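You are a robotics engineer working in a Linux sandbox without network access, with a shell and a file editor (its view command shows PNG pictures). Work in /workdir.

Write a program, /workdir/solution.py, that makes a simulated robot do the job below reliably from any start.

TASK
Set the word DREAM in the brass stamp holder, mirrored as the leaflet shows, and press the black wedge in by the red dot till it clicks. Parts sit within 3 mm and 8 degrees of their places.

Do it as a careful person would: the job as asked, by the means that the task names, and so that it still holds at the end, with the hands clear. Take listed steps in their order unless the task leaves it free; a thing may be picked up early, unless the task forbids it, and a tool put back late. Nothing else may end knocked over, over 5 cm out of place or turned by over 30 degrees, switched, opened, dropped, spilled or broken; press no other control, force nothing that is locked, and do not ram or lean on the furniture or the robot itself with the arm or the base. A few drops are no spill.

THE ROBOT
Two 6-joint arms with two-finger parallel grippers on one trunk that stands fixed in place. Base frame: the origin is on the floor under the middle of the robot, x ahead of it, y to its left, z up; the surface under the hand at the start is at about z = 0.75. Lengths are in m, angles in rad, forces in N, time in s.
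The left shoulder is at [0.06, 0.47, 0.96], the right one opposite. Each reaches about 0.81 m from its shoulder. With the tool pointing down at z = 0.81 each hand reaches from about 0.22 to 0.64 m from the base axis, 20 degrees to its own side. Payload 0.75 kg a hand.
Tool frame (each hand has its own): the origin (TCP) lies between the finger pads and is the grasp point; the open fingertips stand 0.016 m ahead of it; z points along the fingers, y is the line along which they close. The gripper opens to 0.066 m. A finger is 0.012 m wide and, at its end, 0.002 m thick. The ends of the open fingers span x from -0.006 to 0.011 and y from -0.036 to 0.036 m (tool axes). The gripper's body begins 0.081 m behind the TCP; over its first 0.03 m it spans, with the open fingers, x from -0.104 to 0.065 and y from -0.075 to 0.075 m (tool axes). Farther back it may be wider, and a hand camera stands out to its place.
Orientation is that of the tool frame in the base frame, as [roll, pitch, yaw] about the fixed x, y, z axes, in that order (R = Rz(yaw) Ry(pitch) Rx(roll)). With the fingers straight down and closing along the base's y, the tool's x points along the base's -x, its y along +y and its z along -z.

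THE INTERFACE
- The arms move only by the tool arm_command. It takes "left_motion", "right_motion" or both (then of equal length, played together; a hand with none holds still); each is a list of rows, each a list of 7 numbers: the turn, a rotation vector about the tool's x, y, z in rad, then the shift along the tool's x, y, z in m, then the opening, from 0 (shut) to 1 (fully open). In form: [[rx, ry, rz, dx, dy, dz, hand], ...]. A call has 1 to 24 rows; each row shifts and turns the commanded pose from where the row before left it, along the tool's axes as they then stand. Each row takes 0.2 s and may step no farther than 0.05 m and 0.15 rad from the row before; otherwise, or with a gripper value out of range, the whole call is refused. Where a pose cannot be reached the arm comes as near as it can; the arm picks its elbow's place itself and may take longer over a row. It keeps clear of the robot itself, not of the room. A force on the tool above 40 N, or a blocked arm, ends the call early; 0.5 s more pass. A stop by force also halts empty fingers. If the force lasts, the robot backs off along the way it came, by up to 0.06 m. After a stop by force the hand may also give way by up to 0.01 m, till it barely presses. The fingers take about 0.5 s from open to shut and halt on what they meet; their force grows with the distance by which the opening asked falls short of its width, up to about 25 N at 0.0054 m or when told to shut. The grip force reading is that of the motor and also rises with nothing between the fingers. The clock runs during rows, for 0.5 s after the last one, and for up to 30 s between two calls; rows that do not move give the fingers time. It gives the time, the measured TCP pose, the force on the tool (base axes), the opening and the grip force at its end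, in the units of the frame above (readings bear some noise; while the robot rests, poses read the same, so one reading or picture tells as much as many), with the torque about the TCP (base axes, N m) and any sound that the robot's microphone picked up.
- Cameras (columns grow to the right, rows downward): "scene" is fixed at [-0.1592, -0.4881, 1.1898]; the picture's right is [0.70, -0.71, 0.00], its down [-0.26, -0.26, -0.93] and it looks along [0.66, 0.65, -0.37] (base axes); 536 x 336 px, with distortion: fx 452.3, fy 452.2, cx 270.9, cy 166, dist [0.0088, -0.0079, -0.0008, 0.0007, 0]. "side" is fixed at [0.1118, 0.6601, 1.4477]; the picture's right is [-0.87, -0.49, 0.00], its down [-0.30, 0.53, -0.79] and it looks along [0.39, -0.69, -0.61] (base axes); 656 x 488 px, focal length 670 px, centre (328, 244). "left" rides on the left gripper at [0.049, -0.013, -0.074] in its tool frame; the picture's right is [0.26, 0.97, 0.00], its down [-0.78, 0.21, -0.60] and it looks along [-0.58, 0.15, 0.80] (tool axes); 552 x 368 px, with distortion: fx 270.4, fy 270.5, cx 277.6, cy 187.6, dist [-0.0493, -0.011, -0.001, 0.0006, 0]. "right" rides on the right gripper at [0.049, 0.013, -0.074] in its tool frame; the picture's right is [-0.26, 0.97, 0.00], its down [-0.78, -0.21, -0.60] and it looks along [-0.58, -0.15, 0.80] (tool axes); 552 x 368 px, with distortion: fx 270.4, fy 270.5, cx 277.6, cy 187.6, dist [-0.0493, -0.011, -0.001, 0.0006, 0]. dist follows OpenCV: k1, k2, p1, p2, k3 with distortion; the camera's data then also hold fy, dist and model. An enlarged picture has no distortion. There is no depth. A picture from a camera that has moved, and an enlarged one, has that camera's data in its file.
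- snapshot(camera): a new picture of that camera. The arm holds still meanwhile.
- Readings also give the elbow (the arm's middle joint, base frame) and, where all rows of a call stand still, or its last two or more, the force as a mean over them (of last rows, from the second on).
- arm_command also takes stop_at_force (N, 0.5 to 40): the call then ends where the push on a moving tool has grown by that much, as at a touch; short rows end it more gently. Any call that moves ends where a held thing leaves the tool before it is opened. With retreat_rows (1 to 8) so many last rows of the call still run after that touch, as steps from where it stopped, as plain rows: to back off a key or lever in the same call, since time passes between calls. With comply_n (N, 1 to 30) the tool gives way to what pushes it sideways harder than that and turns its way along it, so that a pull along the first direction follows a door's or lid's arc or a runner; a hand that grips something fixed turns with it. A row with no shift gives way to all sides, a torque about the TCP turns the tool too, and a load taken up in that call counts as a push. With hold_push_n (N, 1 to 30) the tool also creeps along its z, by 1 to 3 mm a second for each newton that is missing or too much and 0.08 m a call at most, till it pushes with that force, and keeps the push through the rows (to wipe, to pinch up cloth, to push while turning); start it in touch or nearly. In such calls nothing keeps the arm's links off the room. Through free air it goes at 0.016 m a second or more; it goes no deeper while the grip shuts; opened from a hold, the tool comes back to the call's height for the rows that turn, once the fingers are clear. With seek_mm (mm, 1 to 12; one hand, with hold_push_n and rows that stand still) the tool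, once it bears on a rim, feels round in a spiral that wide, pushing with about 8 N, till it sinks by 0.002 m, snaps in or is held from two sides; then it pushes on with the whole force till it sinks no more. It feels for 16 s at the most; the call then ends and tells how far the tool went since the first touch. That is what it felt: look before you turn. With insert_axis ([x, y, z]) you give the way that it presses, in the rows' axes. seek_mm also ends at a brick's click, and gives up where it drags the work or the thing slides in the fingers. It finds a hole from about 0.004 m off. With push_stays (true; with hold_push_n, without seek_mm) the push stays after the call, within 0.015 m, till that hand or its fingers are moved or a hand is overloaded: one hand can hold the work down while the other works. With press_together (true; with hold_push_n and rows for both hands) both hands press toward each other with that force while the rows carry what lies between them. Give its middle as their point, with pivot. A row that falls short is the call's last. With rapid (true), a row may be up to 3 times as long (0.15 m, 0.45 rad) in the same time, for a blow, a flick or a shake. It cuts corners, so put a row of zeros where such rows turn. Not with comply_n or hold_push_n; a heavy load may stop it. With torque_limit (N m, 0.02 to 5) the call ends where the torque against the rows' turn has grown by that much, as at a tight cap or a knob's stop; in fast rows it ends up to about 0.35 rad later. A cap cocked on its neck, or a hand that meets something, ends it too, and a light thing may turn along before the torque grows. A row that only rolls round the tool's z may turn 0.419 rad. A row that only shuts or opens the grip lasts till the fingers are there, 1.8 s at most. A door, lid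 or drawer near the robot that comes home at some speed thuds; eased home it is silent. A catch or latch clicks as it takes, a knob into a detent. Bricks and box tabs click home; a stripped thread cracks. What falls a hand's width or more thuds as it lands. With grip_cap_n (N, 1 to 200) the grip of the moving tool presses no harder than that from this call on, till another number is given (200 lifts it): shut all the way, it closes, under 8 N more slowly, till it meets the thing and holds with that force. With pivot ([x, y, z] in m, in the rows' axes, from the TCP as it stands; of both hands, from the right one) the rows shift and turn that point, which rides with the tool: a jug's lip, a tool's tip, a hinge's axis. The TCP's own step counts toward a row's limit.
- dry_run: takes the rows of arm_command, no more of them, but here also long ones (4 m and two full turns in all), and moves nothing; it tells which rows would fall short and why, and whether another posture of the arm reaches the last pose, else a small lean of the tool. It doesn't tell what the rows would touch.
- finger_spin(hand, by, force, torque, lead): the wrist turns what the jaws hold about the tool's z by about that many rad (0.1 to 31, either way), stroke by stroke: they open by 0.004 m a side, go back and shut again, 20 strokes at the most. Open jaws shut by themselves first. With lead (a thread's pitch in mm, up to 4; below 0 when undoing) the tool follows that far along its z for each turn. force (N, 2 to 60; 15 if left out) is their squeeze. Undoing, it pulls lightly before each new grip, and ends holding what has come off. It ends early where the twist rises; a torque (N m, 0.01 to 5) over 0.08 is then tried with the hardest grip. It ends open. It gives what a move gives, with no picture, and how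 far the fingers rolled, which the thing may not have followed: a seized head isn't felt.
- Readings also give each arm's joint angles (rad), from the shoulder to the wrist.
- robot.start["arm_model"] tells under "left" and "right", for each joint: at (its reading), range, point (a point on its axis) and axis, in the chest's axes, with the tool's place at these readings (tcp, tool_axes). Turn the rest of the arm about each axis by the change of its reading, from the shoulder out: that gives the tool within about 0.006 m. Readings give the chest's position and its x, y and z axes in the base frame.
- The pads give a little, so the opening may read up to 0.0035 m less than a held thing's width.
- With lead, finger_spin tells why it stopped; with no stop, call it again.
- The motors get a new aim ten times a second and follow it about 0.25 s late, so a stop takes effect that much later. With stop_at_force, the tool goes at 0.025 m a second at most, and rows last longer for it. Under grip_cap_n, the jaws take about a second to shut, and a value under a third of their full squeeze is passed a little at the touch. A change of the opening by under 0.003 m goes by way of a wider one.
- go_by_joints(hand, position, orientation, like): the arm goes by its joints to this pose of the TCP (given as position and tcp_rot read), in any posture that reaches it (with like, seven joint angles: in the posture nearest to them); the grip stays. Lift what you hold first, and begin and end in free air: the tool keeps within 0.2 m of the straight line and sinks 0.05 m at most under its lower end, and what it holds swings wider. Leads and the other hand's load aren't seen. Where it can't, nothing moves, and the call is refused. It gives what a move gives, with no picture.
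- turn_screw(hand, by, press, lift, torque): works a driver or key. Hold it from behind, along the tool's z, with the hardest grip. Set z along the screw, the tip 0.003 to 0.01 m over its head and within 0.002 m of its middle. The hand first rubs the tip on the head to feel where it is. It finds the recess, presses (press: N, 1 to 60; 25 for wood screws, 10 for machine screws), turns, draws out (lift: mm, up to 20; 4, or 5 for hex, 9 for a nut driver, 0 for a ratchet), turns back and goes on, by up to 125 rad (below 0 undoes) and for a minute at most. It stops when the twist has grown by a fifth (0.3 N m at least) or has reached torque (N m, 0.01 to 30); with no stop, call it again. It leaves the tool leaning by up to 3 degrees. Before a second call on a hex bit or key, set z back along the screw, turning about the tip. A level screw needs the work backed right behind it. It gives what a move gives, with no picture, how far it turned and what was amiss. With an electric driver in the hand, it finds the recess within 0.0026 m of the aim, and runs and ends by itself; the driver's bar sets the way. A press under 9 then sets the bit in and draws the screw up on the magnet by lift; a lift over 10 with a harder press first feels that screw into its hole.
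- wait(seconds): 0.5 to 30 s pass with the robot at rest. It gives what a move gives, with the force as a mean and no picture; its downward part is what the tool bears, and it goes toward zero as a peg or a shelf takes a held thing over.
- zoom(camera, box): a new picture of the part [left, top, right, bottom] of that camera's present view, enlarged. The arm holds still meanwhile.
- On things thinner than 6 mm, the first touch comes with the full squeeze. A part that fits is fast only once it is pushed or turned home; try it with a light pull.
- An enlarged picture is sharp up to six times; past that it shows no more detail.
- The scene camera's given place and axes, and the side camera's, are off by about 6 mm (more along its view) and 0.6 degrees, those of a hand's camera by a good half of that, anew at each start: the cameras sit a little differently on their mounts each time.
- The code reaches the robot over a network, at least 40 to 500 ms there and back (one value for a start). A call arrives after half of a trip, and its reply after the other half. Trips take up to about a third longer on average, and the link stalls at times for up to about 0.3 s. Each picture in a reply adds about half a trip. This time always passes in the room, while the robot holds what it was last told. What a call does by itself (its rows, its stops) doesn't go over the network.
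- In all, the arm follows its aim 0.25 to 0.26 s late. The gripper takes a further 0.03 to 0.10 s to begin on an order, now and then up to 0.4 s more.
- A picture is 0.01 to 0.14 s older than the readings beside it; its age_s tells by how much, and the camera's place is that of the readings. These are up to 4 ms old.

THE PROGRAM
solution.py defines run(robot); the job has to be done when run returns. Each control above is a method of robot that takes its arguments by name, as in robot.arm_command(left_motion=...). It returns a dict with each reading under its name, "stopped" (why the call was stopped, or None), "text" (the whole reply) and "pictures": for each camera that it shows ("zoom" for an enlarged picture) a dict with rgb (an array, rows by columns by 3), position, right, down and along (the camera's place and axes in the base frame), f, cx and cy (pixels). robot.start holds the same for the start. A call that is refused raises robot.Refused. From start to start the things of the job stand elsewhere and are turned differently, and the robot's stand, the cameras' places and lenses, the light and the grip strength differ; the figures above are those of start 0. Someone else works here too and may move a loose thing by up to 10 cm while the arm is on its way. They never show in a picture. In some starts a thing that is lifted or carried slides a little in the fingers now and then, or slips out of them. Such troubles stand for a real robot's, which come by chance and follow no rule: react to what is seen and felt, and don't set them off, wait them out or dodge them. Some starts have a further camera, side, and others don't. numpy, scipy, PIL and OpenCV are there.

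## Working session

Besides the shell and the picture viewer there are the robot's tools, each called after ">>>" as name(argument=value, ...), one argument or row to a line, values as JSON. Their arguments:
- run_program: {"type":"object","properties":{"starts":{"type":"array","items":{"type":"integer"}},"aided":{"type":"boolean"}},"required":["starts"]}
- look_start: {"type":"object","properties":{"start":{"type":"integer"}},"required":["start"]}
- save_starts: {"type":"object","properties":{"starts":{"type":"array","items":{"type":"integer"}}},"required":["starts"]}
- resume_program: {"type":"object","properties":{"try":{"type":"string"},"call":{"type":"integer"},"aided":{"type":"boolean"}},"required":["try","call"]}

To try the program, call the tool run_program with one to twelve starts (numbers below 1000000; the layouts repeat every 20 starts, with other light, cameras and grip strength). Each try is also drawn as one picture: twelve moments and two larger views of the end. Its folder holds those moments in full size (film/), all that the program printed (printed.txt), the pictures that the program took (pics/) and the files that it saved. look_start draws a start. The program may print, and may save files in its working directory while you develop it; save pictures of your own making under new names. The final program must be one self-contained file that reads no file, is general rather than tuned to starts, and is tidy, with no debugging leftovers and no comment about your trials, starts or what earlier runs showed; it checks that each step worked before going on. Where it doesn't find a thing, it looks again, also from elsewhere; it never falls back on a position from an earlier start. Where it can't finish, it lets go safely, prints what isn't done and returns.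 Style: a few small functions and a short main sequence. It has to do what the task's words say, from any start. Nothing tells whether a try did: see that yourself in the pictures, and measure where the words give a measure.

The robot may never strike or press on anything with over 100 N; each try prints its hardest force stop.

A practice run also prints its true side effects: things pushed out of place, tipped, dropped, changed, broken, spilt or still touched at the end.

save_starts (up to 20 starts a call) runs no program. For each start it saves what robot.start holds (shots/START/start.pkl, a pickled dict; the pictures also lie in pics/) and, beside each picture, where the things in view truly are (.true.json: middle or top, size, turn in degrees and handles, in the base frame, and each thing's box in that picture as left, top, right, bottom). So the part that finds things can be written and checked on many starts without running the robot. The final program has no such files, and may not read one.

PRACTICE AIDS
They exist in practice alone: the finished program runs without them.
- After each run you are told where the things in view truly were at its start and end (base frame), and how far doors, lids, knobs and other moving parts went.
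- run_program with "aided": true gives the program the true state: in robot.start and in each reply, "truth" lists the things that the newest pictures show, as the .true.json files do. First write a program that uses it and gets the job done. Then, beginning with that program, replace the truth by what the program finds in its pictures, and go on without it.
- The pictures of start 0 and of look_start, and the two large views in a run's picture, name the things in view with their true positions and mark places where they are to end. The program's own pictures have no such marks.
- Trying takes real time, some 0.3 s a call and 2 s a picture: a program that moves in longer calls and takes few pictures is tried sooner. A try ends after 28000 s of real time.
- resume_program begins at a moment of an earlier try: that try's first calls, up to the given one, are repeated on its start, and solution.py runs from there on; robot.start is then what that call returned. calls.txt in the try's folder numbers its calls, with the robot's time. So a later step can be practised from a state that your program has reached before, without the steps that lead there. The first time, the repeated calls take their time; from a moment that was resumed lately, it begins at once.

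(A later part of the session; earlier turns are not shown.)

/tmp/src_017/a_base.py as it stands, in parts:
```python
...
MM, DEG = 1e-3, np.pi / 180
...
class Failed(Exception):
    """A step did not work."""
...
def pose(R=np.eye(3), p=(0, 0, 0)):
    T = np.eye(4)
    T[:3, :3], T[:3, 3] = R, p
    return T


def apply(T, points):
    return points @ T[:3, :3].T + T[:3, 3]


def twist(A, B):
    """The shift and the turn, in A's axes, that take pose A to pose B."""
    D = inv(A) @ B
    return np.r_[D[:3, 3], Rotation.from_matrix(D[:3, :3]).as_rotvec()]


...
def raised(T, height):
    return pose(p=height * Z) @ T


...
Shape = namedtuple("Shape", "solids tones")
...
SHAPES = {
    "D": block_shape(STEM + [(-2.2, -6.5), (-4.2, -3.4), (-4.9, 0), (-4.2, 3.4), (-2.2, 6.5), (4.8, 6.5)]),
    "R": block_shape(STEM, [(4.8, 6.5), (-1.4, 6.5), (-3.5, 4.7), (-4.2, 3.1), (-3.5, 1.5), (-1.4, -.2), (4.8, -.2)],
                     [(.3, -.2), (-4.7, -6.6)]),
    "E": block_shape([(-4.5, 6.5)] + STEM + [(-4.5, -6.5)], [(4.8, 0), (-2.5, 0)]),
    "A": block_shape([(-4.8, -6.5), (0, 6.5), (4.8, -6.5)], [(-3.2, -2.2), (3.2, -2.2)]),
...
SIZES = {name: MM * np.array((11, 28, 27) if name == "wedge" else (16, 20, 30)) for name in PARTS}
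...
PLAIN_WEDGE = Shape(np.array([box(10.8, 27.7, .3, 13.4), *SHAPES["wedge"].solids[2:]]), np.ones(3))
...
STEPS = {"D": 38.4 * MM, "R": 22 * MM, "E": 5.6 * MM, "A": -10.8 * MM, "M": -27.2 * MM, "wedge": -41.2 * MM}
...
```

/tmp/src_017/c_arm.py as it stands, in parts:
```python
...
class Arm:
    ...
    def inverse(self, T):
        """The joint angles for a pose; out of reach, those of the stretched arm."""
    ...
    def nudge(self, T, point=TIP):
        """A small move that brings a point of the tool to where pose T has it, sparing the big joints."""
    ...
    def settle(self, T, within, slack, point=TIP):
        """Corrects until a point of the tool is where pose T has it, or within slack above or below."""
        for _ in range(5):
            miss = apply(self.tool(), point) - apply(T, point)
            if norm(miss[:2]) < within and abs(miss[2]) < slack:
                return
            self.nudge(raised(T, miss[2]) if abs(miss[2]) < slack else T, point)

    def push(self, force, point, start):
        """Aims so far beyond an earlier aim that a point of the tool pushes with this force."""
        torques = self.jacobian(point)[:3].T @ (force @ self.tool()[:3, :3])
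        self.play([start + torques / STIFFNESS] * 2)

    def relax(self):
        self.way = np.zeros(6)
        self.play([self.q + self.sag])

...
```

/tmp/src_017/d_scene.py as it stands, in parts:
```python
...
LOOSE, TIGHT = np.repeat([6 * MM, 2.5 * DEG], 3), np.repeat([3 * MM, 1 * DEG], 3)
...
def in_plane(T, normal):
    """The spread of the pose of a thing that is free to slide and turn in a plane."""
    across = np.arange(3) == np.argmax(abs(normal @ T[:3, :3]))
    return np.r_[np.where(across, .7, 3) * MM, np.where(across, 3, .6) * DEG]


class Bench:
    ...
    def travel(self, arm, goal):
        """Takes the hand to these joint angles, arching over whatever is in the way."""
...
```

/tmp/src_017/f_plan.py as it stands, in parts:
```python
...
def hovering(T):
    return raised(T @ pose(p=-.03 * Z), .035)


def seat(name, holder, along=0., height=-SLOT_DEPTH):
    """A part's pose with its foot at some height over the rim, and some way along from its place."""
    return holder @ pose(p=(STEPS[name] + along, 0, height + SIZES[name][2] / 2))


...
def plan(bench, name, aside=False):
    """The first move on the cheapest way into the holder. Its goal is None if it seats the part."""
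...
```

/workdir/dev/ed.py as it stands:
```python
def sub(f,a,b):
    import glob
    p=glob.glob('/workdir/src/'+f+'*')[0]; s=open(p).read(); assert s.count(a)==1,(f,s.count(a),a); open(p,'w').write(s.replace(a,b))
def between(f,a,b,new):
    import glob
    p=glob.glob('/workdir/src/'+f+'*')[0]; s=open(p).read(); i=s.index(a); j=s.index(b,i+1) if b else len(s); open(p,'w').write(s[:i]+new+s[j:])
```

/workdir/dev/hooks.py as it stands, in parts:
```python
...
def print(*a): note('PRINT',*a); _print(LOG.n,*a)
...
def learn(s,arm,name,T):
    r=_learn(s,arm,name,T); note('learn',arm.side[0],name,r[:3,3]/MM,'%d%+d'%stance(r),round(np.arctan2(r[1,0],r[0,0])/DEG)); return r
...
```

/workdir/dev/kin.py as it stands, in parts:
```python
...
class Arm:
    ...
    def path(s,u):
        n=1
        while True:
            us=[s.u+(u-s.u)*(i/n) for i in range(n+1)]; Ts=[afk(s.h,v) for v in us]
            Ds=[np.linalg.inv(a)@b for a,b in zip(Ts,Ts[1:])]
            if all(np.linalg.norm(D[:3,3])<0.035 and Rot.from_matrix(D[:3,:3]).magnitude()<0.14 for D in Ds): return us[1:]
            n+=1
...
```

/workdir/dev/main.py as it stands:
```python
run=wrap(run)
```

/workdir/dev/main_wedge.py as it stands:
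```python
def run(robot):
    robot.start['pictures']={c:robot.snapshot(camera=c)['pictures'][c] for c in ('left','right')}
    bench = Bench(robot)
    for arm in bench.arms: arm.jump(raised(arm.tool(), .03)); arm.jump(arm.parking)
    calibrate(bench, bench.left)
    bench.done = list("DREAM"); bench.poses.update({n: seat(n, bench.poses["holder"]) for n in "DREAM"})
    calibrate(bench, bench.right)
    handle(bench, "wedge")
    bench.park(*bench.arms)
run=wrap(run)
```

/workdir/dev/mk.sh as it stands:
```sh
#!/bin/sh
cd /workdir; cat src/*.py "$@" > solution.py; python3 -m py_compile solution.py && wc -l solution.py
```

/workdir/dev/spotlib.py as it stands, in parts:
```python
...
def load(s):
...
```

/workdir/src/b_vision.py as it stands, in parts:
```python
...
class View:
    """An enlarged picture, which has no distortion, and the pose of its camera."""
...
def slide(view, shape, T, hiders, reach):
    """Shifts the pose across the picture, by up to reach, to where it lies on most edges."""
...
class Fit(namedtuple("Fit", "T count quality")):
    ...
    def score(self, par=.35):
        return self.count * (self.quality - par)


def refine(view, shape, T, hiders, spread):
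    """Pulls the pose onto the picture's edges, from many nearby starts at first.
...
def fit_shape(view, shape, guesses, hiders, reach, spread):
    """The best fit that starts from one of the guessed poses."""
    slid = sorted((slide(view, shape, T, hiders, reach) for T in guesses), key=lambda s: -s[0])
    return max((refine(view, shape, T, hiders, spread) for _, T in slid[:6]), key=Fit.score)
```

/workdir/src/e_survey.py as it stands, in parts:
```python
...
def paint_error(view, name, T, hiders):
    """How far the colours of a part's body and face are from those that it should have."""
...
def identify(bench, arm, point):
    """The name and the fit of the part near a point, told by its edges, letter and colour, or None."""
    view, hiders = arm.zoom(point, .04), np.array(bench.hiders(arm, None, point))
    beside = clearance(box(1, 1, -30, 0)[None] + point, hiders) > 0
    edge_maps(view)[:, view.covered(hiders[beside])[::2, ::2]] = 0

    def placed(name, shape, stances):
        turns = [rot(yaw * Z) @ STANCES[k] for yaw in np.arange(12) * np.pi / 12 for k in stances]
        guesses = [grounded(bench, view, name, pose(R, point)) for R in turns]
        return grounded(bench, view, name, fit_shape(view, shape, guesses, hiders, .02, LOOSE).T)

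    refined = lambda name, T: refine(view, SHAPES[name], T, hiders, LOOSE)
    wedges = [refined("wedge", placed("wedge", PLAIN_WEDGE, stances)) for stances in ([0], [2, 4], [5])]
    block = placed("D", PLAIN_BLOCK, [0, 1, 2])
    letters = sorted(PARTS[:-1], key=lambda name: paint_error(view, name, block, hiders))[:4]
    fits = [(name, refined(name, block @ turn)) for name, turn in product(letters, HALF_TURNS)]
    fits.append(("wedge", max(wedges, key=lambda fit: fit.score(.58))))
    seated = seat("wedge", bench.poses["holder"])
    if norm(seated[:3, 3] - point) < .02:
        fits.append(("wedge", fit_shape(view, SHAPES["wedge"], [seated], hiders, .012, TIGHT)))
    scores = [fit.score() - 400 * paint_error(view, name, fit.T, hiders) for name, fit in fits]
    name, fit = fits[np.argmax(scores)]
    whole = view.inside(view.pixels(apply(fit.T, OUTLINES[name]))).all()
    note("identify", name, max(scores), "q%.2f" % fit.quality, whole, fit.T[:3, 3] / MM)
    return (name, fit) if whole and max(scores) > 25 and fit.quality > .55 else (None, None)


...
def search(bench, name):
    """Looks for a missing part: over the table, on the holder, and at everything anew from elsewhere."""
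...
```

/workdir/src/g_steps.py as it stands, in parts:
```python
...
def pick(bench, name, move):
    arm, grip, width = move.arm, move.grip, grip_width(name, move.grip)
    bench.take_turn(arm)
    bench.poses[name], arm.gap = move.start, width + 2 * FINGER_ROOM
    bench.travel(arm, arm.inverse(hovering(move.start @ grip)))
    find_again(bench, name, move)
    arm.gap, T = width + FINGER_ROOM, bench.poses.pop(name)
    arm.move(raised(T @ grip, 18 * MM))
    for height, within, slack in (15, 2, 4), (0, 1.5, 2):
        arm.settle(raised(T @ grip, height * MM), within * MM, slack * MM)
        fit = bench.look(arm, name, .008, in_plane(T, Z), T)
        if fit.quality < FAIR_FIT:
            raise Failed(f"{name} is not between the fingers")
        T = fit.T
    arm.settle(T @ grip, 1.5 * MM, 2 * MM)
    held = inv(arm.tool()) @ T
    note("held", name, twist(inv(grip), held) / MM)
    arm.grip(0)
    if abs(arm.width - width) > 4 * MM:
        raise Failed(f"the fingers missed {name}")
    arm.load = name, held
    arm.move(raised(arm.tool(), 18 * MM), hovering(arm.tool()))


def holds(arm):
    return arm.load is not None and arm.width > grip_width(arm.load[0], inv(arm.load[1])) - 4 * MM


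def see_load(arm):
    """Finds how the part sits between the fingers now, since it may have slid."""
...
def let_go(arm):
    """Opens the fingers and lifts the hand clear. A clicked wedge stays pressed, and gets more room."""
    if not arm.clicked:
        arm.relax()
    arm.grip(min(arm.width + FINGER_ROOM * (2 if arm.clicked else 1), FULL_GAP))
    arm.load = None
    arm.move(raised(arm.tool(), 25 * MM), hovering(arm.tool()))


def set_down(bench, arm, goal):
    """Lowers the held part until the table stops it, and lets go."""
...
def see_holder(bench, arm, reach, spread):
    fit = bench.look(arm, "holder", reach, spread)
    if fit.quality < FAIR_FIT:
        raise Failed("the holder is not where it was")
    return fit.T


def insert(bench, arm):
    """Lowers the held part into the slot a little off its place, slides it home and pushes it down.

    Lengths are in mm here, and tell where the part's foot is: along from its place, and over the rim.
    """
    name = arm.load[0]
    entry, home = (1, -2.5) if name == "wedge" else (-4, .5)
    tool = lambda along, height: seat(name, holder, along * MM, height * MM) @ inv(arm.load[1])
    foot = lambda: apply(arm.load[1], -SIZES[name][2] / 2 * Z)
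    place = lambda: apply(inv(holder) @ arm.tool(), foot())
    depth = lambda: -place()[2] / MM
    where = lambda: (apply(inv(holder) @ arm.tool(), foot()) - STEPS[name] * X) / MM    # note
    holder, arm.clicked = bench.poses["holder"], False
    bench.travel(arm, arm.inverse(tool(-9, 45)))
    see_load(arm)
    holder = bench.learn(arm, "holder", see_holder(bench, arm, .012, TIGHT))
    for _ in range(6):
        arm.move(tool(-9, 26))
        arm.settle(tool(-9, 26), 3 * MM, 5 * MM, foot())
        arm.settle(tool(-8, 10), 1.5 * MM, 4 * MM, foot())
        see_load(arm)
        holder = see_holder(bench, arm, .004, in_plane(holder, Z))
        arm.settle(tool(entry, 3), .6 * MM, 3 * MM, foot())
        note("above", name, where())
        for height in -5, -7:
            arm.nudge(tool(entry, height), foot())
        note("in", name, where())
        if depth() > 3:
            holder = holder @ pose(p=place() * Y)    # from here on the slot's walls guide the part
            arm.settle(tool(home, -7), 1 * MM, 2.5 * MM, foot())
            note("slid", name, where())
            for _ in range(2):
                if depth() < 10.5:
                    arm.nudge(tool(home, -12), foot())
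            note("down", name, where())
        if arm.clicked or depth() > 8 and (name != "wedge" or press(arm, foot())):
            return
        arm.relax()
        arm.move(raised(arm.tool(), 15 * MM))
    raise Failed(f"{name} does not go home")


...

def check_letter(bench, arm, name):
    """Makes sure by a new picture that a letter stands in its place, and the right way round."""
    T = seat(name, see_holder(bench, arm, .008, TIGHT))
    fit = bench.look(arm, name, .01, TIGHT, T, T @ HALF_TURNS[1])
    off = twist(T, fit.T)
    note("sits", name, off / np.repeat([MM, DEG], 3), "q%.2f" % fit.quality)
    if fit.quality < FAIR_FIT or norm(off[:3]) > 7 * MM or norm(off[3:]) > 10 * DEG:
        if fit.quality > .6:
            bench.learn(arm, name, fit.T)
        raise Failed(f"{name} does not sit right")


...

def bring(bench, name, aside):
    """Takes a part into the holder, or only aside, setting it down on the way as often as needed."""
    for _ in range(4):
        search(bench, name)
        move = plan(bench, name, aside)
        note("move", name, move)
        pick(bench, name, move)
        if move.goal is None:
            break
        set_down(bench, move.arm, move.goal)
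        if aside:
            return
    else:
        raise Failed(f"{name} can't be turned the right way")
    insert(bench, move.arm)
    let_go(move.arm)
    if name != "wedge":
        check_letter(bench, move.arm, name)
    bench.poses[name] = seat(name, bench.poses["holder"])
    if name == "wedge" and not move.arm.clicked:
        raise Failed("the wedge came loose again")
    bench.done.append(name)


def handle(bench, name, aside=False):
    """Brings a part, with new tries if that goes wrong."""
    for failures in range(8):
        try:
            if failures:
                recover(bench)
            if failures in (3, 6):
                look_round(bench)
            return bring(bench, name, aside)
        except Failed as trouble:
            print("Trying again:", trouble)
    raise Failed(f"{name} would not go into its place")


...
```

View /workdir/view/m.png

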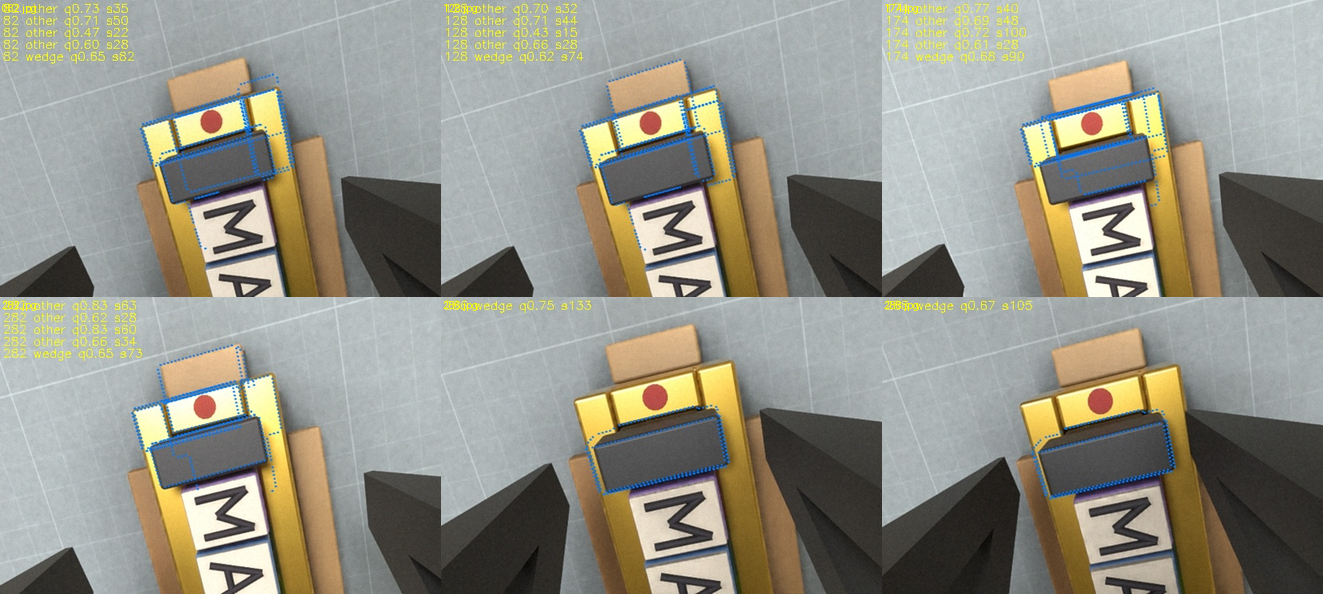

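```bash
cd /workdir && cat > dev/t40.py <<'E'
import pickle,glob,sys
exec(''.join(open(f).read() for f in sorted(glob.glob('/workdir/src/*.py'))))
note=lambda *a:0
DARK=Shape(PLAIN_WEDGE.solids,np.zeros(3))
for run,ns in (('017_start21',[404,434,435,564,665,808,816]),('017_start20',[252,255,259]),('016_start16',[416,424,457,465,468,470]),('019_start21',[65,66,74,82,120,128,166,174,274,282])):
    d=pickle.load(open(f'/workdir/runs/{run}/log.pkl','rb')); seen=set()
    for f in d['fits']:
        if f['n'] in ns and f['n'] not in seen:
            seen.add(f['n']); p=f['pic']; v=View(dict(rgb=cv2.imdecode(p['png'],1),f=p['f'],cx=p['cx'],cy=p['cy']),f['cam'])
            H=np.array(f['hiders']); k=[i for i,s in enumerate(H) if abs(norm(s[0]-s[4])-.112)<1e-4]
            if not k: print(f['n'],'no holder'); continue
            s=H[k[0]]; x=(s[4]-s[0])/.112; hold=pose(np.c_[x,np.cross(Z,x),Z],s[1::2].mean(0)); o=''
            for dx in (0,-.004,.004):
                home=seat('wedge',hold); sh=pose(p=dx*x); HH=apply(sh,H)
                T=slide(v,DARK,sh@home,HH,.012)[1]; fit=refine(v,SHAPES['wedge'],T,HH,TIGHT)
                o+=' | q%.2f p%.0f %s'%(fit.quality,400*paint_error(v,'wedge',fit.T,HH),(twist(home,fit.T)[:3]/MM).round().astype(int))
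            print(run[-2:],f['n'],o)
E
python3 dev/t40.py
```

```text
21 404  | q0.74 p0 [ 0 -1  1] | q0.51 p400 [-11   3  -3] | q0.74 p0 [ 0 -1  1]
21 434  | q0.47 p0 [ 0  0 -1] | q0.55 p0 [-1  0 -1] | q0.48 p0 [ 1  1 -3]
21 435  | q0.50 p0 [ 0  0 -1] | q0.57 p0 [-2  0 -1] | q0.50 p0 [ 1  1 -2]
21 564  | q0.48 p0 [ 0 -1 -1] | q0.55 p0 [-1 -1 -1] | q0.49 p0 [ 1  1 -2]
21 665  | q0.43 p0 [-1 -1 -2] | q0.54 p0 [-2 -1 -1] | q0.50 p0 [ 0  1 -4]
21 808  | q0.63 p0 [-4 -4  0] | q0.62 p1 [-4 -3 -2] | q0.64 p0 [-4 -4 -1]
21 816  | q0.72 p0 [ 1 -1  0] | q0.64 p400 [-9 -6 -9] | q0.65 p1 [ 1 -1 -1]
20 252  | q0.62 p0 [-1 -1  0] | q0.66 p1 [-1 -1  0] | q0.62 p0 [-1 -1  1]
20 255  | q0.56 p0 [-1 -1  1] | q0.55 p0 [-1 -1  0] | q0.60 p0 [-1 -1  2]
20 259  | q0.60 p0 [-1  0  0] | q0.63 p0 [-1  0  0] | q0.60 p0 [-1  0  0]
16 416  | q0.45 p0 [1 1 2] | q0.44 p0 [1 0 3] | q0.48 p0 [2 1 2]
16 424  | q0.62 p1 [-2 -1  0] | q0.57 p0 [-2 -1  4] | q0.66 p1 [-2 -1  4]
16 457  | q0.54 p0 [1 0 1] | q0.56 p0 [1 0 1] | q0.54 p0 [1 0 1]
16 465  | q0.65 p0 [-2 -1 -1] | q0.71 p0 [-2 -1  0] | q0.65 p0 [-2 -1 -1]
16 468  | q0.68 p0 [-1 -1  0] | q0.67 p0 [-1 -1 -1] | q0.68 p0 [-1 -1  0]
16 470  | q0.72 p0 [-1 -1  0] | q0.82 p0 [-1 -1  0] | q0.80 p2 [-1 -1  0]
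21 65  | q0.51 p0 [ 0  0 -1] | q0.51 p0 [-1 -3  2] | q0.48 p0 [ 2  1 -3]
21 66  | q0.53 p0 [ 0  0 -1] | q0.54 p0 [-2 -3  2] | q0.49 p0 [ 2  1 -4]
21 74  | q0.60 p0 [-2 -1 -2] | q0.63 p0 [-2 -2 -2] | q0.60 p0 [-2 -1 -2]
21 82  | q0.68 p1 [ 0 -2  2] | q0.61 p400 [-9 -4  0] | q0.72 p0 [ 1 -2  3]
21 120  | q0.63 p0 [-2 -1 -1] | q0.65 p0 [-2 -1  0] | q0.63 p0 [-2 -1 -1]
21 128  | q0.56 p400 [-10   3  -8] | q0.62 p400 [-10  -6  -7] | q0.68 p1 [ 0 -2  2]
21 166  | q0.61 p0 [-2 -1 -1] | q0.64 p0 [-2 -1 -1] | q0.61 p0 [-2 -1 -1]
21 174  | q0.65 p400 [-9  3 -5] | q0.58 p400 [-9 -5 -3] | q0.71 p0 [ 1 -2  3]
21 274  | q0.61 p0 [-1 -1  2] | q0.61 p0 [-1 -1  2] | q0.61 p0 [-1 -1  2]
21 282  | q0.71 p0 [-2 -3  6] | q0.59 p400 [-11   1  -6] | q0.52 p400 [15  2  8]
```

```bash
cd /workdir && python3 - <<'E'
s=open('dev/t40.py').read()
s=s.replace("T=slide(v,DARK,sh@home,HH,.012)[1]; fit=refine(v,SHAPES['wedge'],T,HH,TIGHT)","fit=max((fit_shape(v,SHAPES['wedge'],[sh@seat('wedge',hold,a*MM)],HH,.004,TIGHT) for a in (-5,0,5)),key=lambda f:f.score()-400*paint_error(v,'wedge',f.T,HH))")
s=s.replace("(0,-.004,.004)","(0,-.005,.005)")
open('dev/t40.py','w').write(s)
E
python3 dev/t40.py
```

```text
21 404  | q0.70 p0 [-1 -1  0] | q0.76 p0 [-1 -1  1] | q0.70 p0 [-1 -1  0]
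21 434  | q0.51 p0 [-1 -1  0] | q0.55 p0 [-1  0 -1] | q0.47 p0 [ 0  0 -1]
21 435  | q0.50 p0 [ 0 -1 -1] | q0.57 p0 [-2  0 -1] | q0.50 p0 [ 0  0 -1]
21 564  | q0.53 p0 [ 0  1 -3] | q0.55 p0 [-1 -1 -1] | q0.49 p0 [ 1  1 -3]
21 665  | q0.45 p0 [-1 -1 -1] | q0.53 p0 [-2 -1 -1] | q0.47 p0 [ 2  1 -3]
21 808  | q0.62 p0 [-4 -3 -2] | q0.64 p1 [-4 -3 -2] | q0.63 p0 [-4 -3 -1]
21 816  | q0.72 p0 [ 1 -1 -1] | q0.75 p0 [ 1 -1 -1] | q0.67 p1 [ 1 -1 -1]
20 252  | q0.62 p0 [-1 -1  0] | q0.66 p1 [-1 -1  0] | q0.62 p0 [-1 -1  1]
20 255  | q0.62 p0 [-1 -1  9] | q0.60 p0 [-1 -1  2] | q0.62 p0 [-1 -1  9]
20 259  | q0.60 p0 [-1  0  0] | q0.63 p0 [-1  0  0] | q0.60 p0 [-1  0  0]
16 416  | q0.45 p0 [1 0 2] | q0.45 p0 [1 0 2] | q0.48 p0 [1 1 2]
16 424  | q0.61 p1 [-2 -1  4] | q0.58 p151 [-2 -1  5] | q0.61 p1 [-2 -1  4]
16 457  | q0.54 p0 [1 0 1] | q0.57 p0 [1 1 1] | q0.54 p0 [1 0 1]
16 465  | q0.65 p0 [-2 -1 -1] | q0.64 p252 [-2 -1  0] | q0.65 p0 [-2 -1 -1]
16 468  | q0.68 p0 [-1 -1  0] | q0.67 p0 [-1 -1 -1] | q0.66 p1 [-1 -1  1]
16 470  | q0.72 p0 [-1 -1  0] | q0.82 p0 [-1 -1  0] | q0.72 p0 [-1 -1  0]
21 65  | q0.52 p0 [ 0  0 -1] | q0.52 p0 [-1 -3  3] | q0.48 p0 [ 3  1 -3]
21 66  | q0.53 p0 [ 0  0 -1] | q0.54 p0 [-2 -3  2] | q0.49 p0 [ 2  1 -4]
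21 74  | q0.61 p0 [-2 -2 -2] | q0.63 p0 [-2 -1 -2] | q0.60 p0 [-2 -1 -2]
21 82  | q0.69 p1 [ 0 -2  2] | q0.70 p0 [ 0 -2  3] | q0.69 p1 [ 0 -2  2]
21 120  | q0.63 p0 [-2 -1 -1] | q0.65 p0 [-2 -1 -1] | q0.63 p0 [-2 -1 -1]
21 128  | q0.69 p1 [ 0 -2  2] | q0.70 p0 [ 0 -2  3] | q0.69 p1 [ 0 -2  2]
21 166  | q0.61 p0 [-2 -1 -1] | q0.63 p0 [-2 -1 -1] | q0.61 p0 [-2 -1 -1]
21 174  | q0.70 p1 [ 0 -2  2] | q0.66 p0 [ 1 -2  3] | q0.70 p1 [ 0 -2  2]
21 274  | q0.61 p0 [-1 -1  2] | q0.62 p0 [-1 -1  2] | q0.61 p0 [-1 -1  2]
21 282  | q0.71 p0 [-2 -3  6] | q0.76 p0 [-2 -3  6] | q0.71 p0 [-2 -3  6]
```

```bash
cd /workdir && python3 - <<'E'
import sys; sys.path.insert(0,'dev')
from ed import *
between('e','    seated = seat("wedge", bench.poses["holder"])','    scores = [fit.score()','''    seats = [seat("wedge", bench.poses["holder"], along * MM) for along in (0, -5, 5)]
    if norm(seats[0][:3, 3] - point) < .02:
        fits += [("wedge", fit_shape(view, SHAPES["wedge"], [T], hiders, .004, TIGHT)) for T in seats]
''')
sub('g','''    arm.load = name, held
    arm.move(raised(arm.tool(), 18 * MM), hovering(arm.tool()))
''','''    arm.load = name, held
''')
sub('g','''def holds(arm):''','''def lift(arm):
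    arm.move(raised(arm.tool(), 25 * MM), hovering(arm.tool()))


def foot(arm):
    """The middle of the held part's underside, in the tool frame."""
    return apply(arm.load[1], -SIZES[arm.load[0]][2] / 2 * Z)


def holds(arm):''')
sub('g','''    arm.load = None
    arm.move(raised(arm.tool(), 25 * MM), hovering(arm.tool()))
''','''    arm.load = None
    lift(arm)
''')
between('g','def insert(bench, arm):','def check_letter','''def insert(bench, arm):
    """Lowers the held part into the slot a little off its place, slides it home and pushes it down.

    Lengths are in mm here, and tell where the part's foot is: along from its place, and over the rim.
    """
    name, holder = arm.load[0], bench.poses["holder"]
    entry, home = (1, -2.5) if name == "wedge" else (-4, .5)
    tool = lambda along, height: seat(name, holder, along * MM, height * MM) @ inv(arm.load[1])
    place = lambda: apply(inv(holder) @ arm.tool(), foot(arm))
    depth = lambda: -place()[2] / MM
    where = lambda: (place() - STEPS[name] * X) / MM    # note
    bench.travel(arm, arm.inverse(tool(-9, 45)))
    see_load(arm)
    holder = bench.learn(arm, "holder", see_holder(bench, arm, .012, TIGHT))
    for _ in range(6):
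        arm.move(tool(-9, 26))
        arm.settle(tool(-9, 26), 3 * MM, 5 * MM, foot(arm))
        arm.settle(tool(-8, 10), 1.5 * MM, 4 * MM, foot(arm))
        see_load(arm)
        holder = see_holder(bench, arm, .004, in_plane(holder, Z))
        arm.settle(tool(entry, 3), .6 * MM, 3 * MM, foot(arm))
        note("above", name, where())
        for height in -5, -7:
            arm.nudge(tool(entry, height), foot(arm))
        note("in", name, where())
        if depth() > 3:
            holder = holder @ pose(p=place() * Y)    # from here on the slot's walls guide the part
            arm.settle(tool(home, -7), 1 * MM, 2.5 * MM, foot(arm))
            note("slid", name, where())
            for _ in range(2):
                if depth() < 10.5 and not arm.clicked:
                    arm.nudge(tool(home, -12), foot(arm))
            note("down", name, where())
        if arm.clicked or depth() > 8 and (name != "wedge" or press(arm)):
            return
        arm.relax()
        arm.move(raised(arm.tool(), 15 * MM))
    raise Failed(f"{name} does not go home")


def press(arm):
    """Presses the held wedge down, harder and harder, and tells whether it clicks."""
    start = arm.aim
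    for force in 3, 6, 9, 12:
        if not arm.clicked:
            arm.push(-force * Z, foot(arm), start)
            note("push", force, arm.tool()[:3, 3] / MM, arm.clicked)
    return arm.clicked


''')
between('g','def bring(bench, name, aside):','def handle','''def carry(bench, name, aside):
    """Makes one move with a part. Gives the arm if that has seated the part and still holds it."""
    search(bench, name)
    move = plan(bench, name, aside)
    note("move", name, move)
    pick(bench, name, move)
    in_place = norm((move.start - seat(name, bench.poses["holder"]))[:2, 3]) < 7 * MM
    if name == "wedge" and in_place and press(move.arm):
        return move.arm
    lift(move.arm)
    if move.goal is not None:
        return set_down(bench, move.arm, move.goal)
    insert(bench, move.arm)
    return move.arm


def bring(bench, name):
    """Takes a part into the holder, setting it down on the way as often as needed."""
    for _ in range(4):
        if arm := carry(bench, name, aside=False):
            break
    else:
        raise Failed(f"{name} can't be turned the right way")
    let_go(arm)
    if name != "wedge":
        check_letter(bench, arm, name)
    bench.poses[name] = seat(name, bench.poses["holder"])
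    if name == "wedge" and not arm.clicked:
        raise Failed("the wedge came loose again")
    bench.done.append(name)


''')
sub('g','''            return bring(bench, name, aside)
''','''            return carry(bench, name, aside) if aside else bring(bench, name)
''')
E
dev/mk.sh dev/hooks.py dev/main_wedge.py
```

```text
1276 solution.py
```

>>> resume_program(
  try="017_start21",
  call=400,
)

```text
start 21: the program ran to its end; ended at 899 s after 93 calls; force stops 0; side effects: none; picture: runs/020_start21/film.png
truly, at the start (base frame, m): pink letter block middle [0.452, -0.026, 0.773], turned 125.0 degrees; yellow letter block middle [0.562, 0.154, 0.765], turned -168.0 degrees; green letter block middle [0.437, -0.276, 0.773], turned -156.0 degrees; blue letter block middle [0.44, -0.134, 0.773], turned -35.0 degrees; purple letter block middle [0.539, 0.01, 0.773], turned -175.0 degrees; locking wedge middle [0.327, -0.206, 0.763], turned -148.0 degrees; orange letter block middle [0.46, 0.015, 0.773], turned -90.0 degrees; teal letter block middle [0.545, 0.075, 0.773], turned 90.0 degrees; brass stamp holder middle [0.505, -0.11, 0.77], turned -90.0 degrees; red letter block middle [0.545, -0.295, 0.773], turned -90.0 degrees; lettering board middle [0.505, -0.11, 0.757], turned -90.0 degrees; stamp leaflet middle [0.74, -0.174, 0.883], turned -85.0 degrees
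truly, at the end (base frame, m): pink letter block middle [0.505, -0.148, 0.785], turned -89.0 degrees; yellow letter block middle [0.505, -0.132, 0.785], turned -89.0 degrees; green letter block middle [0.504, -0.116, 0.785], turned -90.0 degrees; blue letter block middle [0.504, -0.1, 0.785], turned -90.0 degrees; purple letter block middle [0.505, -0.083, 0.785], turned -89.0 degrees; locking wedge middle [0.504, -0.068, 0.784], turned 91.0 degrees; red letter block middle [0.545, -0.295, 0.773], turned -90.0 degrees; slotted stand middle [0.505, 0.63, 0.76], turned -90.0 degrees; brass stamp holder middle [0.505, -0.109, 0.77], turned -89.0 degrees; lettering board middle [0.505, -0.11, 0.757], turned -90.0 degrees
89 SOUND ['heard: snap']
93 calls 93 cpu 41
```

```bash
cd /workdir && dev/mk.sh dev/hooks.py dev/main.py
```

```text
1267 solution.py
```

>>> run_program(
  starts=[31,32,33,34,35,38,39],
)

```text
start 31: the program ran to its end; ended at 644 s after 332 calls; force stops 0; side effects: none; picture: runs/021_start31/film.png
truly, at the start (base frame, m): pink letter block middle [0.57, -0.024, 0.773], turned -166.0 degrees; yellow letter block middle [0.447, 0.067, 0.773], turned 2.0 degrees; green letter block middle [0.553, -0.229, 0.773], turned -150.0 degrees; blue letter block middle [0.354, -0.154, 0.765], turned -108.0 degrees; purple letter block middle [0.362, -0.047, 0.765], turned 25.0 degrees; locking wedge middle [0.452, -0.052, 0.771], turned 32.0 degrees; orange letter block middle [0.46, 0.115, 0.773], turned -90.0 degrees; teal letter block middle [0.545, 0.175, 0.773], turned 90.0 degrees; brass stamp holder middle [0.505, -0.01, 0.77], turned -90.0 degrees; lettering board middle [0.505, -0.01, 0.757], turned -90.0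 degrees; red letter block middle [0.545, -0.195, 0.773], turned -90.0 degrees
truly, at the end (base frame, m): pink letter block middle [0.505, -0.049, 0.785], turned -90.0 degrees; yellow letter block middle [0.504, -0.033, 0.785], turned -90.0 degrees; green letter block middle [0.505, -0.017, 0.785], turned -90.0 degrees; blue letter block middle [0.505, -0.001, 0.785], turned -90.0 degrees; purple letter block middle [0.505, 0.015, 0.785], turned -90.0 degrees; locking wedge middle [0.505, 0.031, 0.784], turned 89.0 degrees; red letter block middle [0.545, -0.195, 0.773], turned -90.0 degrees; orange letter block middle [0.46, 0.115, 0.773], turned -90.0 degrees; teal letter block middle [0.545, 0.175, 0.773], turned 90.0 degrees
328 SOUND ['heard: snap']
332 calls 332 cpu 77

start 32: the program ran to its end; ended at 668 s after 302 calls; force stops 0; side effects: none; picture: runs/021_start32/film.png
truly, at the start (base frame, m): pink letter block middle [0.568, -0.236, 0.773], turned -138.0 degrees; yellow letter block middle [0.426, -0.137, 0.773], turned -90.0 degrees; green letter block middle [0.635, 0.168, 0.758], turned 167.0 degrees; blue letter block middle [0.386, -0.086, 0.765], turned 177.0 degrees; purple letter block middle [0.342, -0.074, 0.765], turned -131.0 degrees; locking wedge middle [0.454, 0.023, 0.771], turned 17.0 degrees; red letter block middle [0.545, -0.195, 0.773], turned -90.0 degrees; brass stamp holder middle [0.505, -0.01, 0.77], turned -90.0 degrees; orange letter block middle [0.46, 0.115, 0.773], turned -90.0 degrees; lettering board middle [0.505, -0.01, 0.757], turned -90.0 degrees; teal letter block middle [0.545, 0.175, 0.773], turned 90.0 degrees
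truly, at the end (base frame, m): pink letter block middle [0.506, -0.048, 0.785], turned -89.0 degrees; yellow letter block middle [0.505, -0.032, 0.785], turned -89.0 degrees; green letter block middle [0.505, -0.016, 0.785], turned -89.0 degrees; blue letter block middle [0.505, 0.0, 0.785], turned -90.0 degrees; purple letter block middle [0.505, 0.016, 0.785], turned -90.0 degrees; locking wedge middle [0.504, 0.031, 0.784], turned -90.0 degrees; red letter block middle [0.545, -0.195, 0.773], turned -90.0 degrees; orange letter block middle [0.46, 0.115, 0.773], turned -90.0 degrees; teal letter block middle [0.545, 0.175, 0.773], turned 90.0 degrees
298 SOUND ['heard: snap']
302 calls 302 cpu 72

start 33: the program ran to its end; ended at 968 s after 558 calls; force stops 0; side effects: none; picture: runs/021_start33/film.png
truly, at the start (base frame, m): pink letter block middle [0.601, -0.144, 0.773], turned -139.0 degrees; yellow letter block middle [0.542, -0.207, 0.773], turned -64.0 degrees; green letter block middle [0.427, -0.194, 0.773], turned 128.0 degrees; blue letter block middle [0.364, -0.178, 0.765], turned -152.0 degrees; purple letter block middle [0.349, 0.11, 0.765], turned 175.0 degrees; locking wedge middle [0.418, -0.02, 0.771], turned 61.0 degrees; orange letter block middle [0.46, 0.065, 0.773], turned -90.0 degrees; red letter block middle [0.545, -0.245, 0.773], turned -90.0 degrees; teal letter block middle [0.545, 0.125, 0.773], turned 90.0 degrees; brass stamp holder middle [0.505, -0.06, 0.77], turned -90.0 degrees; lettering board middle [0.505, -0.06, 0.757], turned -90.0 degrees
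truly, at the end (base frame, m): pink letter block middle [0.5, -0.089, 0.785], turned -90.0 degrees; yellow letter block middle [0.5, -0.073, 0.785], turned -89.0 degrees; green letter block middle [0.499, -0.057, 0.785], turned -90.0 degrees; blue letter block middle [0.499, -0.041, 0.785], turned -90.0 degrees; purple letter block middle [0.499, -0.025, 0.785], turned -90.0 degrees; locking wedge middle [0.499, -0.01, 0.784], turned 89.0 degrees; red letter block middle [0.54, -0.239, 0.773], turned -91.0 degrees; teal letter block middle [0.539, 0.134, 0.773], turned 89.0 degrees; slotted stand middle [0.505, 0.68, 0.76], turned -90.0 degrees; orange letter block middle [0.453, 0.074, 0.773], turned -89.0 degrees
371 Trying again: wedge does not go home
501 Trying again: wedge does not go home
554 SOUND ['heard: snap']
558 calls 558 cpu 71

start 34: the program ran to its end; ended at 787 s after 456 calls; force stops 0; side effects: none; picture: runs/021_start34/film.png
truly, at the start (base frame, m): pink letter block middle [0.438, 0.058, 0.765], turned -85.0 degrees; yellow letter block middle [0.461, -0.22, 0.773], turned 95.0 degrees; green letter block middle [0.431, 0.022, 0.765], turned -6.0 degrees; blue letter block middle [0.42, 0.112, 0.758], turned -18.0 degrees; purple letter block middle [0.602, 0.034, 0.773], turned -18.0 degrees; locking wedge middle [0.379, -0.129, 0.763], turned 28.0 degrees; orange letter block middle [0.51, 0.065, 0.773], turned -90.0 degrees; teal letter block middle [0.595, 0.125, 0.773], turned 90.0 degrees; brass stamp holder middle [0.555, -0.06, 0.77], turned -90.0 degrees; lettering board middle [0.555, -0.06, 0.757], turned -90.0 degrees; red letter block middle [0.595, -0.245, 0.773], turned -90.0 degrees
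truly, at the end (base frame, m): pink letter block middle [0.555, -0.098, 0.785], turned -90.0 degrees; yellow letter block middle [0.555, -0.082, 0.785], turned -90.0 degrees; green letter block middle [0.555, -0.066, 0.785], turned -90.0 degrees; blue letter block middle [0.555, -0.05, 0.785], turned -90.0 degrees; purple letter block middle [0.555, -0.034, 0.785], turned -90.0 degrees; locking wedge middle [0.555, -0.018, 0.784], turned -90.0 degrees; red letter block middle [0.595, -0.244, 0.773], turned -90.0 degrees; slotted stand middle [0.555, 0.68, 0.76], turned -90.0 degrees
136 Trying again: E is no longer where it was
179 Trying again: stopped in row 8 (right hand): the held thing left the tool; the commanded pose is now the measured one
452 SOUND ['heard: snap']
456 calls 456 cpu 110

start 35: the program ran to its end; ended at 691 s after 394 calls; force stops 0; side effects: none; picture: runs/021_start35/film.png
truly, at the start (base frame, m): pink letter block middle [0.39, -0.187, 0.765], turned -148.0 degrees; yellow letter block middle [0.377, -0.071, 0.765], turned 99.0 degrees; green letter block middle [0.515, -0.098, 0.773], turned -143.0 degrees; blue letter block middle [0.32, -0.024, 0.765], turned -93.0 degrees; purple letter block middle [0.433, -0.091, 0.773], turned -137.0 degrees; locking wedge middle [0.386, -0.024, 0.763], turned -146.0 degrees; orange letter block middle [0.46, 0.115, 0.773], turned -90.0 degrees; red letter block middle [0.545, -0.195, 0.773], turned -90.0 degrees; brass stamp holder middle [0.505, -0.01, 0.77], turned -90.0 degrees; teal letter block middle [0.545, 0.175, 0.773], turned 90.0 degrees; lettering board middle [0.505, -0.01, 0.757], turned -90.0 degrees
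truly, at the end (base frame, m): pink letter block middle [0.505, -0.049, 0.785], turned -90.0 degrees; yellow letter block middle [0.506, -0.033, 0.785], turned -90.0 degrees; green letter block middle [0.505, -0.017, 0.785], turned -90.0 degrees; blue letter block middle [0.505, -0.001, 0.785], turned -90.0 degrees; purple letter block middle [0.505, 0.015, 0.785], turned -90.0 degrees; locking wedge middle [0.505, 0.031, 0.784], turned -90.0 degrees; red letter block middle [0.545, -0.195, 0.773], turned -90.0 degrees; orange letter block middle [0.46, 0.115, 0.773], turned -90.0 degrees; teal letter block middle [0.545, 0.175, 0.773], turned 90.0 degrees
251 Trying again: M is not between the fingers
301 Trying again: stopped in row 8 (left hand): the held thing left the tool; the commanded pose is now the measured one
390 SOUND ['heard: snap']
394 calls 394 cpu 90

start 38: the program ran to its end; ended at 805 s after 395 calls; force stops 0; side effects: none; picture: runs/021_start38/film.png
truly, at the start (base frame, m): pink letter block middle [0.357, -0.119, 0.765], turned 114.0 degrees; yellow letter block middle [0.624, -0.237, 0.758], turned -14.0 degrees; green letter block middle [0.359, -0.064, 0.765], turned 152.0 degrees; blue letter block middle [0.497, 0.145, 0.773], turned -108.0 degrees; purple letter block middle [0.304, 0.091, 0.765], turned 39.0 degrees; locking wedge middle [0.353, 0.088, 0.763], turned 100.0 degrees; orange letter block middle [0.46, 0.065, 0.773], turned -90.0 degrees; teal letter block middle [0.545, 0.125, 0.773], turned 90.0 degrees; brass stamp holder middle [0.505, -0.06, 0.77], turned -90.0 degrees; lettering board middle [0.505, -0.06, 0.757], turned -90.0 degrees; red letter block middle [0.545, -0.245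, 0.773], turned -90.0 degrees; stamp leaflet middle [0.753, 0.01, 0.883], turned -93.0 degrees
truly, at the end (base frame, m): pink letter block middle [0.506, -0.096, 0.785], turned -90.0 degrees; yellow letter block middle [0.506, -0.08, 0.785], turned -90.0 degrees; green letter block middle [0.507, -0.064, 0.785], turned -90.0 degrees; blue letter block middle [0.507, -0.048, 0.785], turned -90.0 degrees; purple letter block middle [0.506, -0.03, 0.785], turned -90.0 degrees; locking wedge middle [0.506, -0.017, 0.784], turned 90.0 degrees; red letter block middle [0.546, -0.244, 0.773], turned -90.0 degrees; slotted stand middle [0.505, 0.68, 0.76], turned -90.0 degrees; teal letter block middle [0.546, 0.127, 0.773], turned 90.0 degrees; orange letter block middle [0.461, 0.067, 0.773], turned -90.0 degrees
86 Trying again: R lies otherwise than it did
94 Trying again: R lies otherwise than it did
124 Trying again: R lies otherwise than it did
391 SOUND ['heard: snap']
395 calls 395 cpu 147

start 39: the program ran to its end; ended at 621 s after 360 calls; force stops 0; side effects: none; picture: runs/021_start39/film.png
truly, at the start (base frame, m): pink letter block middle [0.346, -0.098, 0.765], turned 140.0 degrees; yellow letter block middle [0.6, -0.046, 0.773], turned -103.0 degrees; green letter block middle [0.372, -0.173, 0.76], turned -71.0 degrees; blue letter block middle [0.312, 0.099, 0.765], turned -91.0 degrees; purple letter block middle [0.348, -0.008, 0.765], turned -50.0 degrees; locking wedge middle [0.418, -0.092, 0.771], turned 6.0 degrees; orange letter block middle [0.46, 0.065, 0.773], turned -90.0 degrees; teal letter block middle [0.545, 0.125, 0.773], turned 90.0 degrees; brass stamp holder middle [0.505, -0.06, 0.77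], turned -90.0 degrees; lettering board middle [0.505, -0.06, 0.757], turned -90.0 degrees; red letter block middle [0.545, -0.245, 0.773], turned -90.0 degrees; stamp leaflet middle [0.771, 0.015, 0.883], turned -76.0 degrees
truly, at the end (base frame, m): pink letter block middle [0.506, -0.098, 0.785], turned -90.0 degrees; yellow letter block middle [0.505, -0.082, 0.785], turned -90.0 degrees; green letter block middle [0.506, -0.066, 0.785], turned -90.0 degrees; blue letter block middle [0.506, -0.05, 0.785], turned -90.0 degrees; purple letter block middle [0.506, -0.034, 0.785], turned -90.0 degrees; locking wedge middle [0.506, -0.018, 0.784], turned 91.0 degrees; red letter block middle [0.545, -0.245, 0.773], turned -90.0 degrees; slotted stand middle [0.505, 0.68, 0.76], turned -90.0 degrees; teal letter block middle [0.545, 0.125, 0.773], turned 90.0 degrees; orange letter block middle [0.46, 0.065, 0.773], turned -90.0 degrees
126 Trying again: E is no longer where it was
136 Trying again: E is not between the fingers
356 SOUND ['heard: snap']
360 calls 360 cpu 136
```

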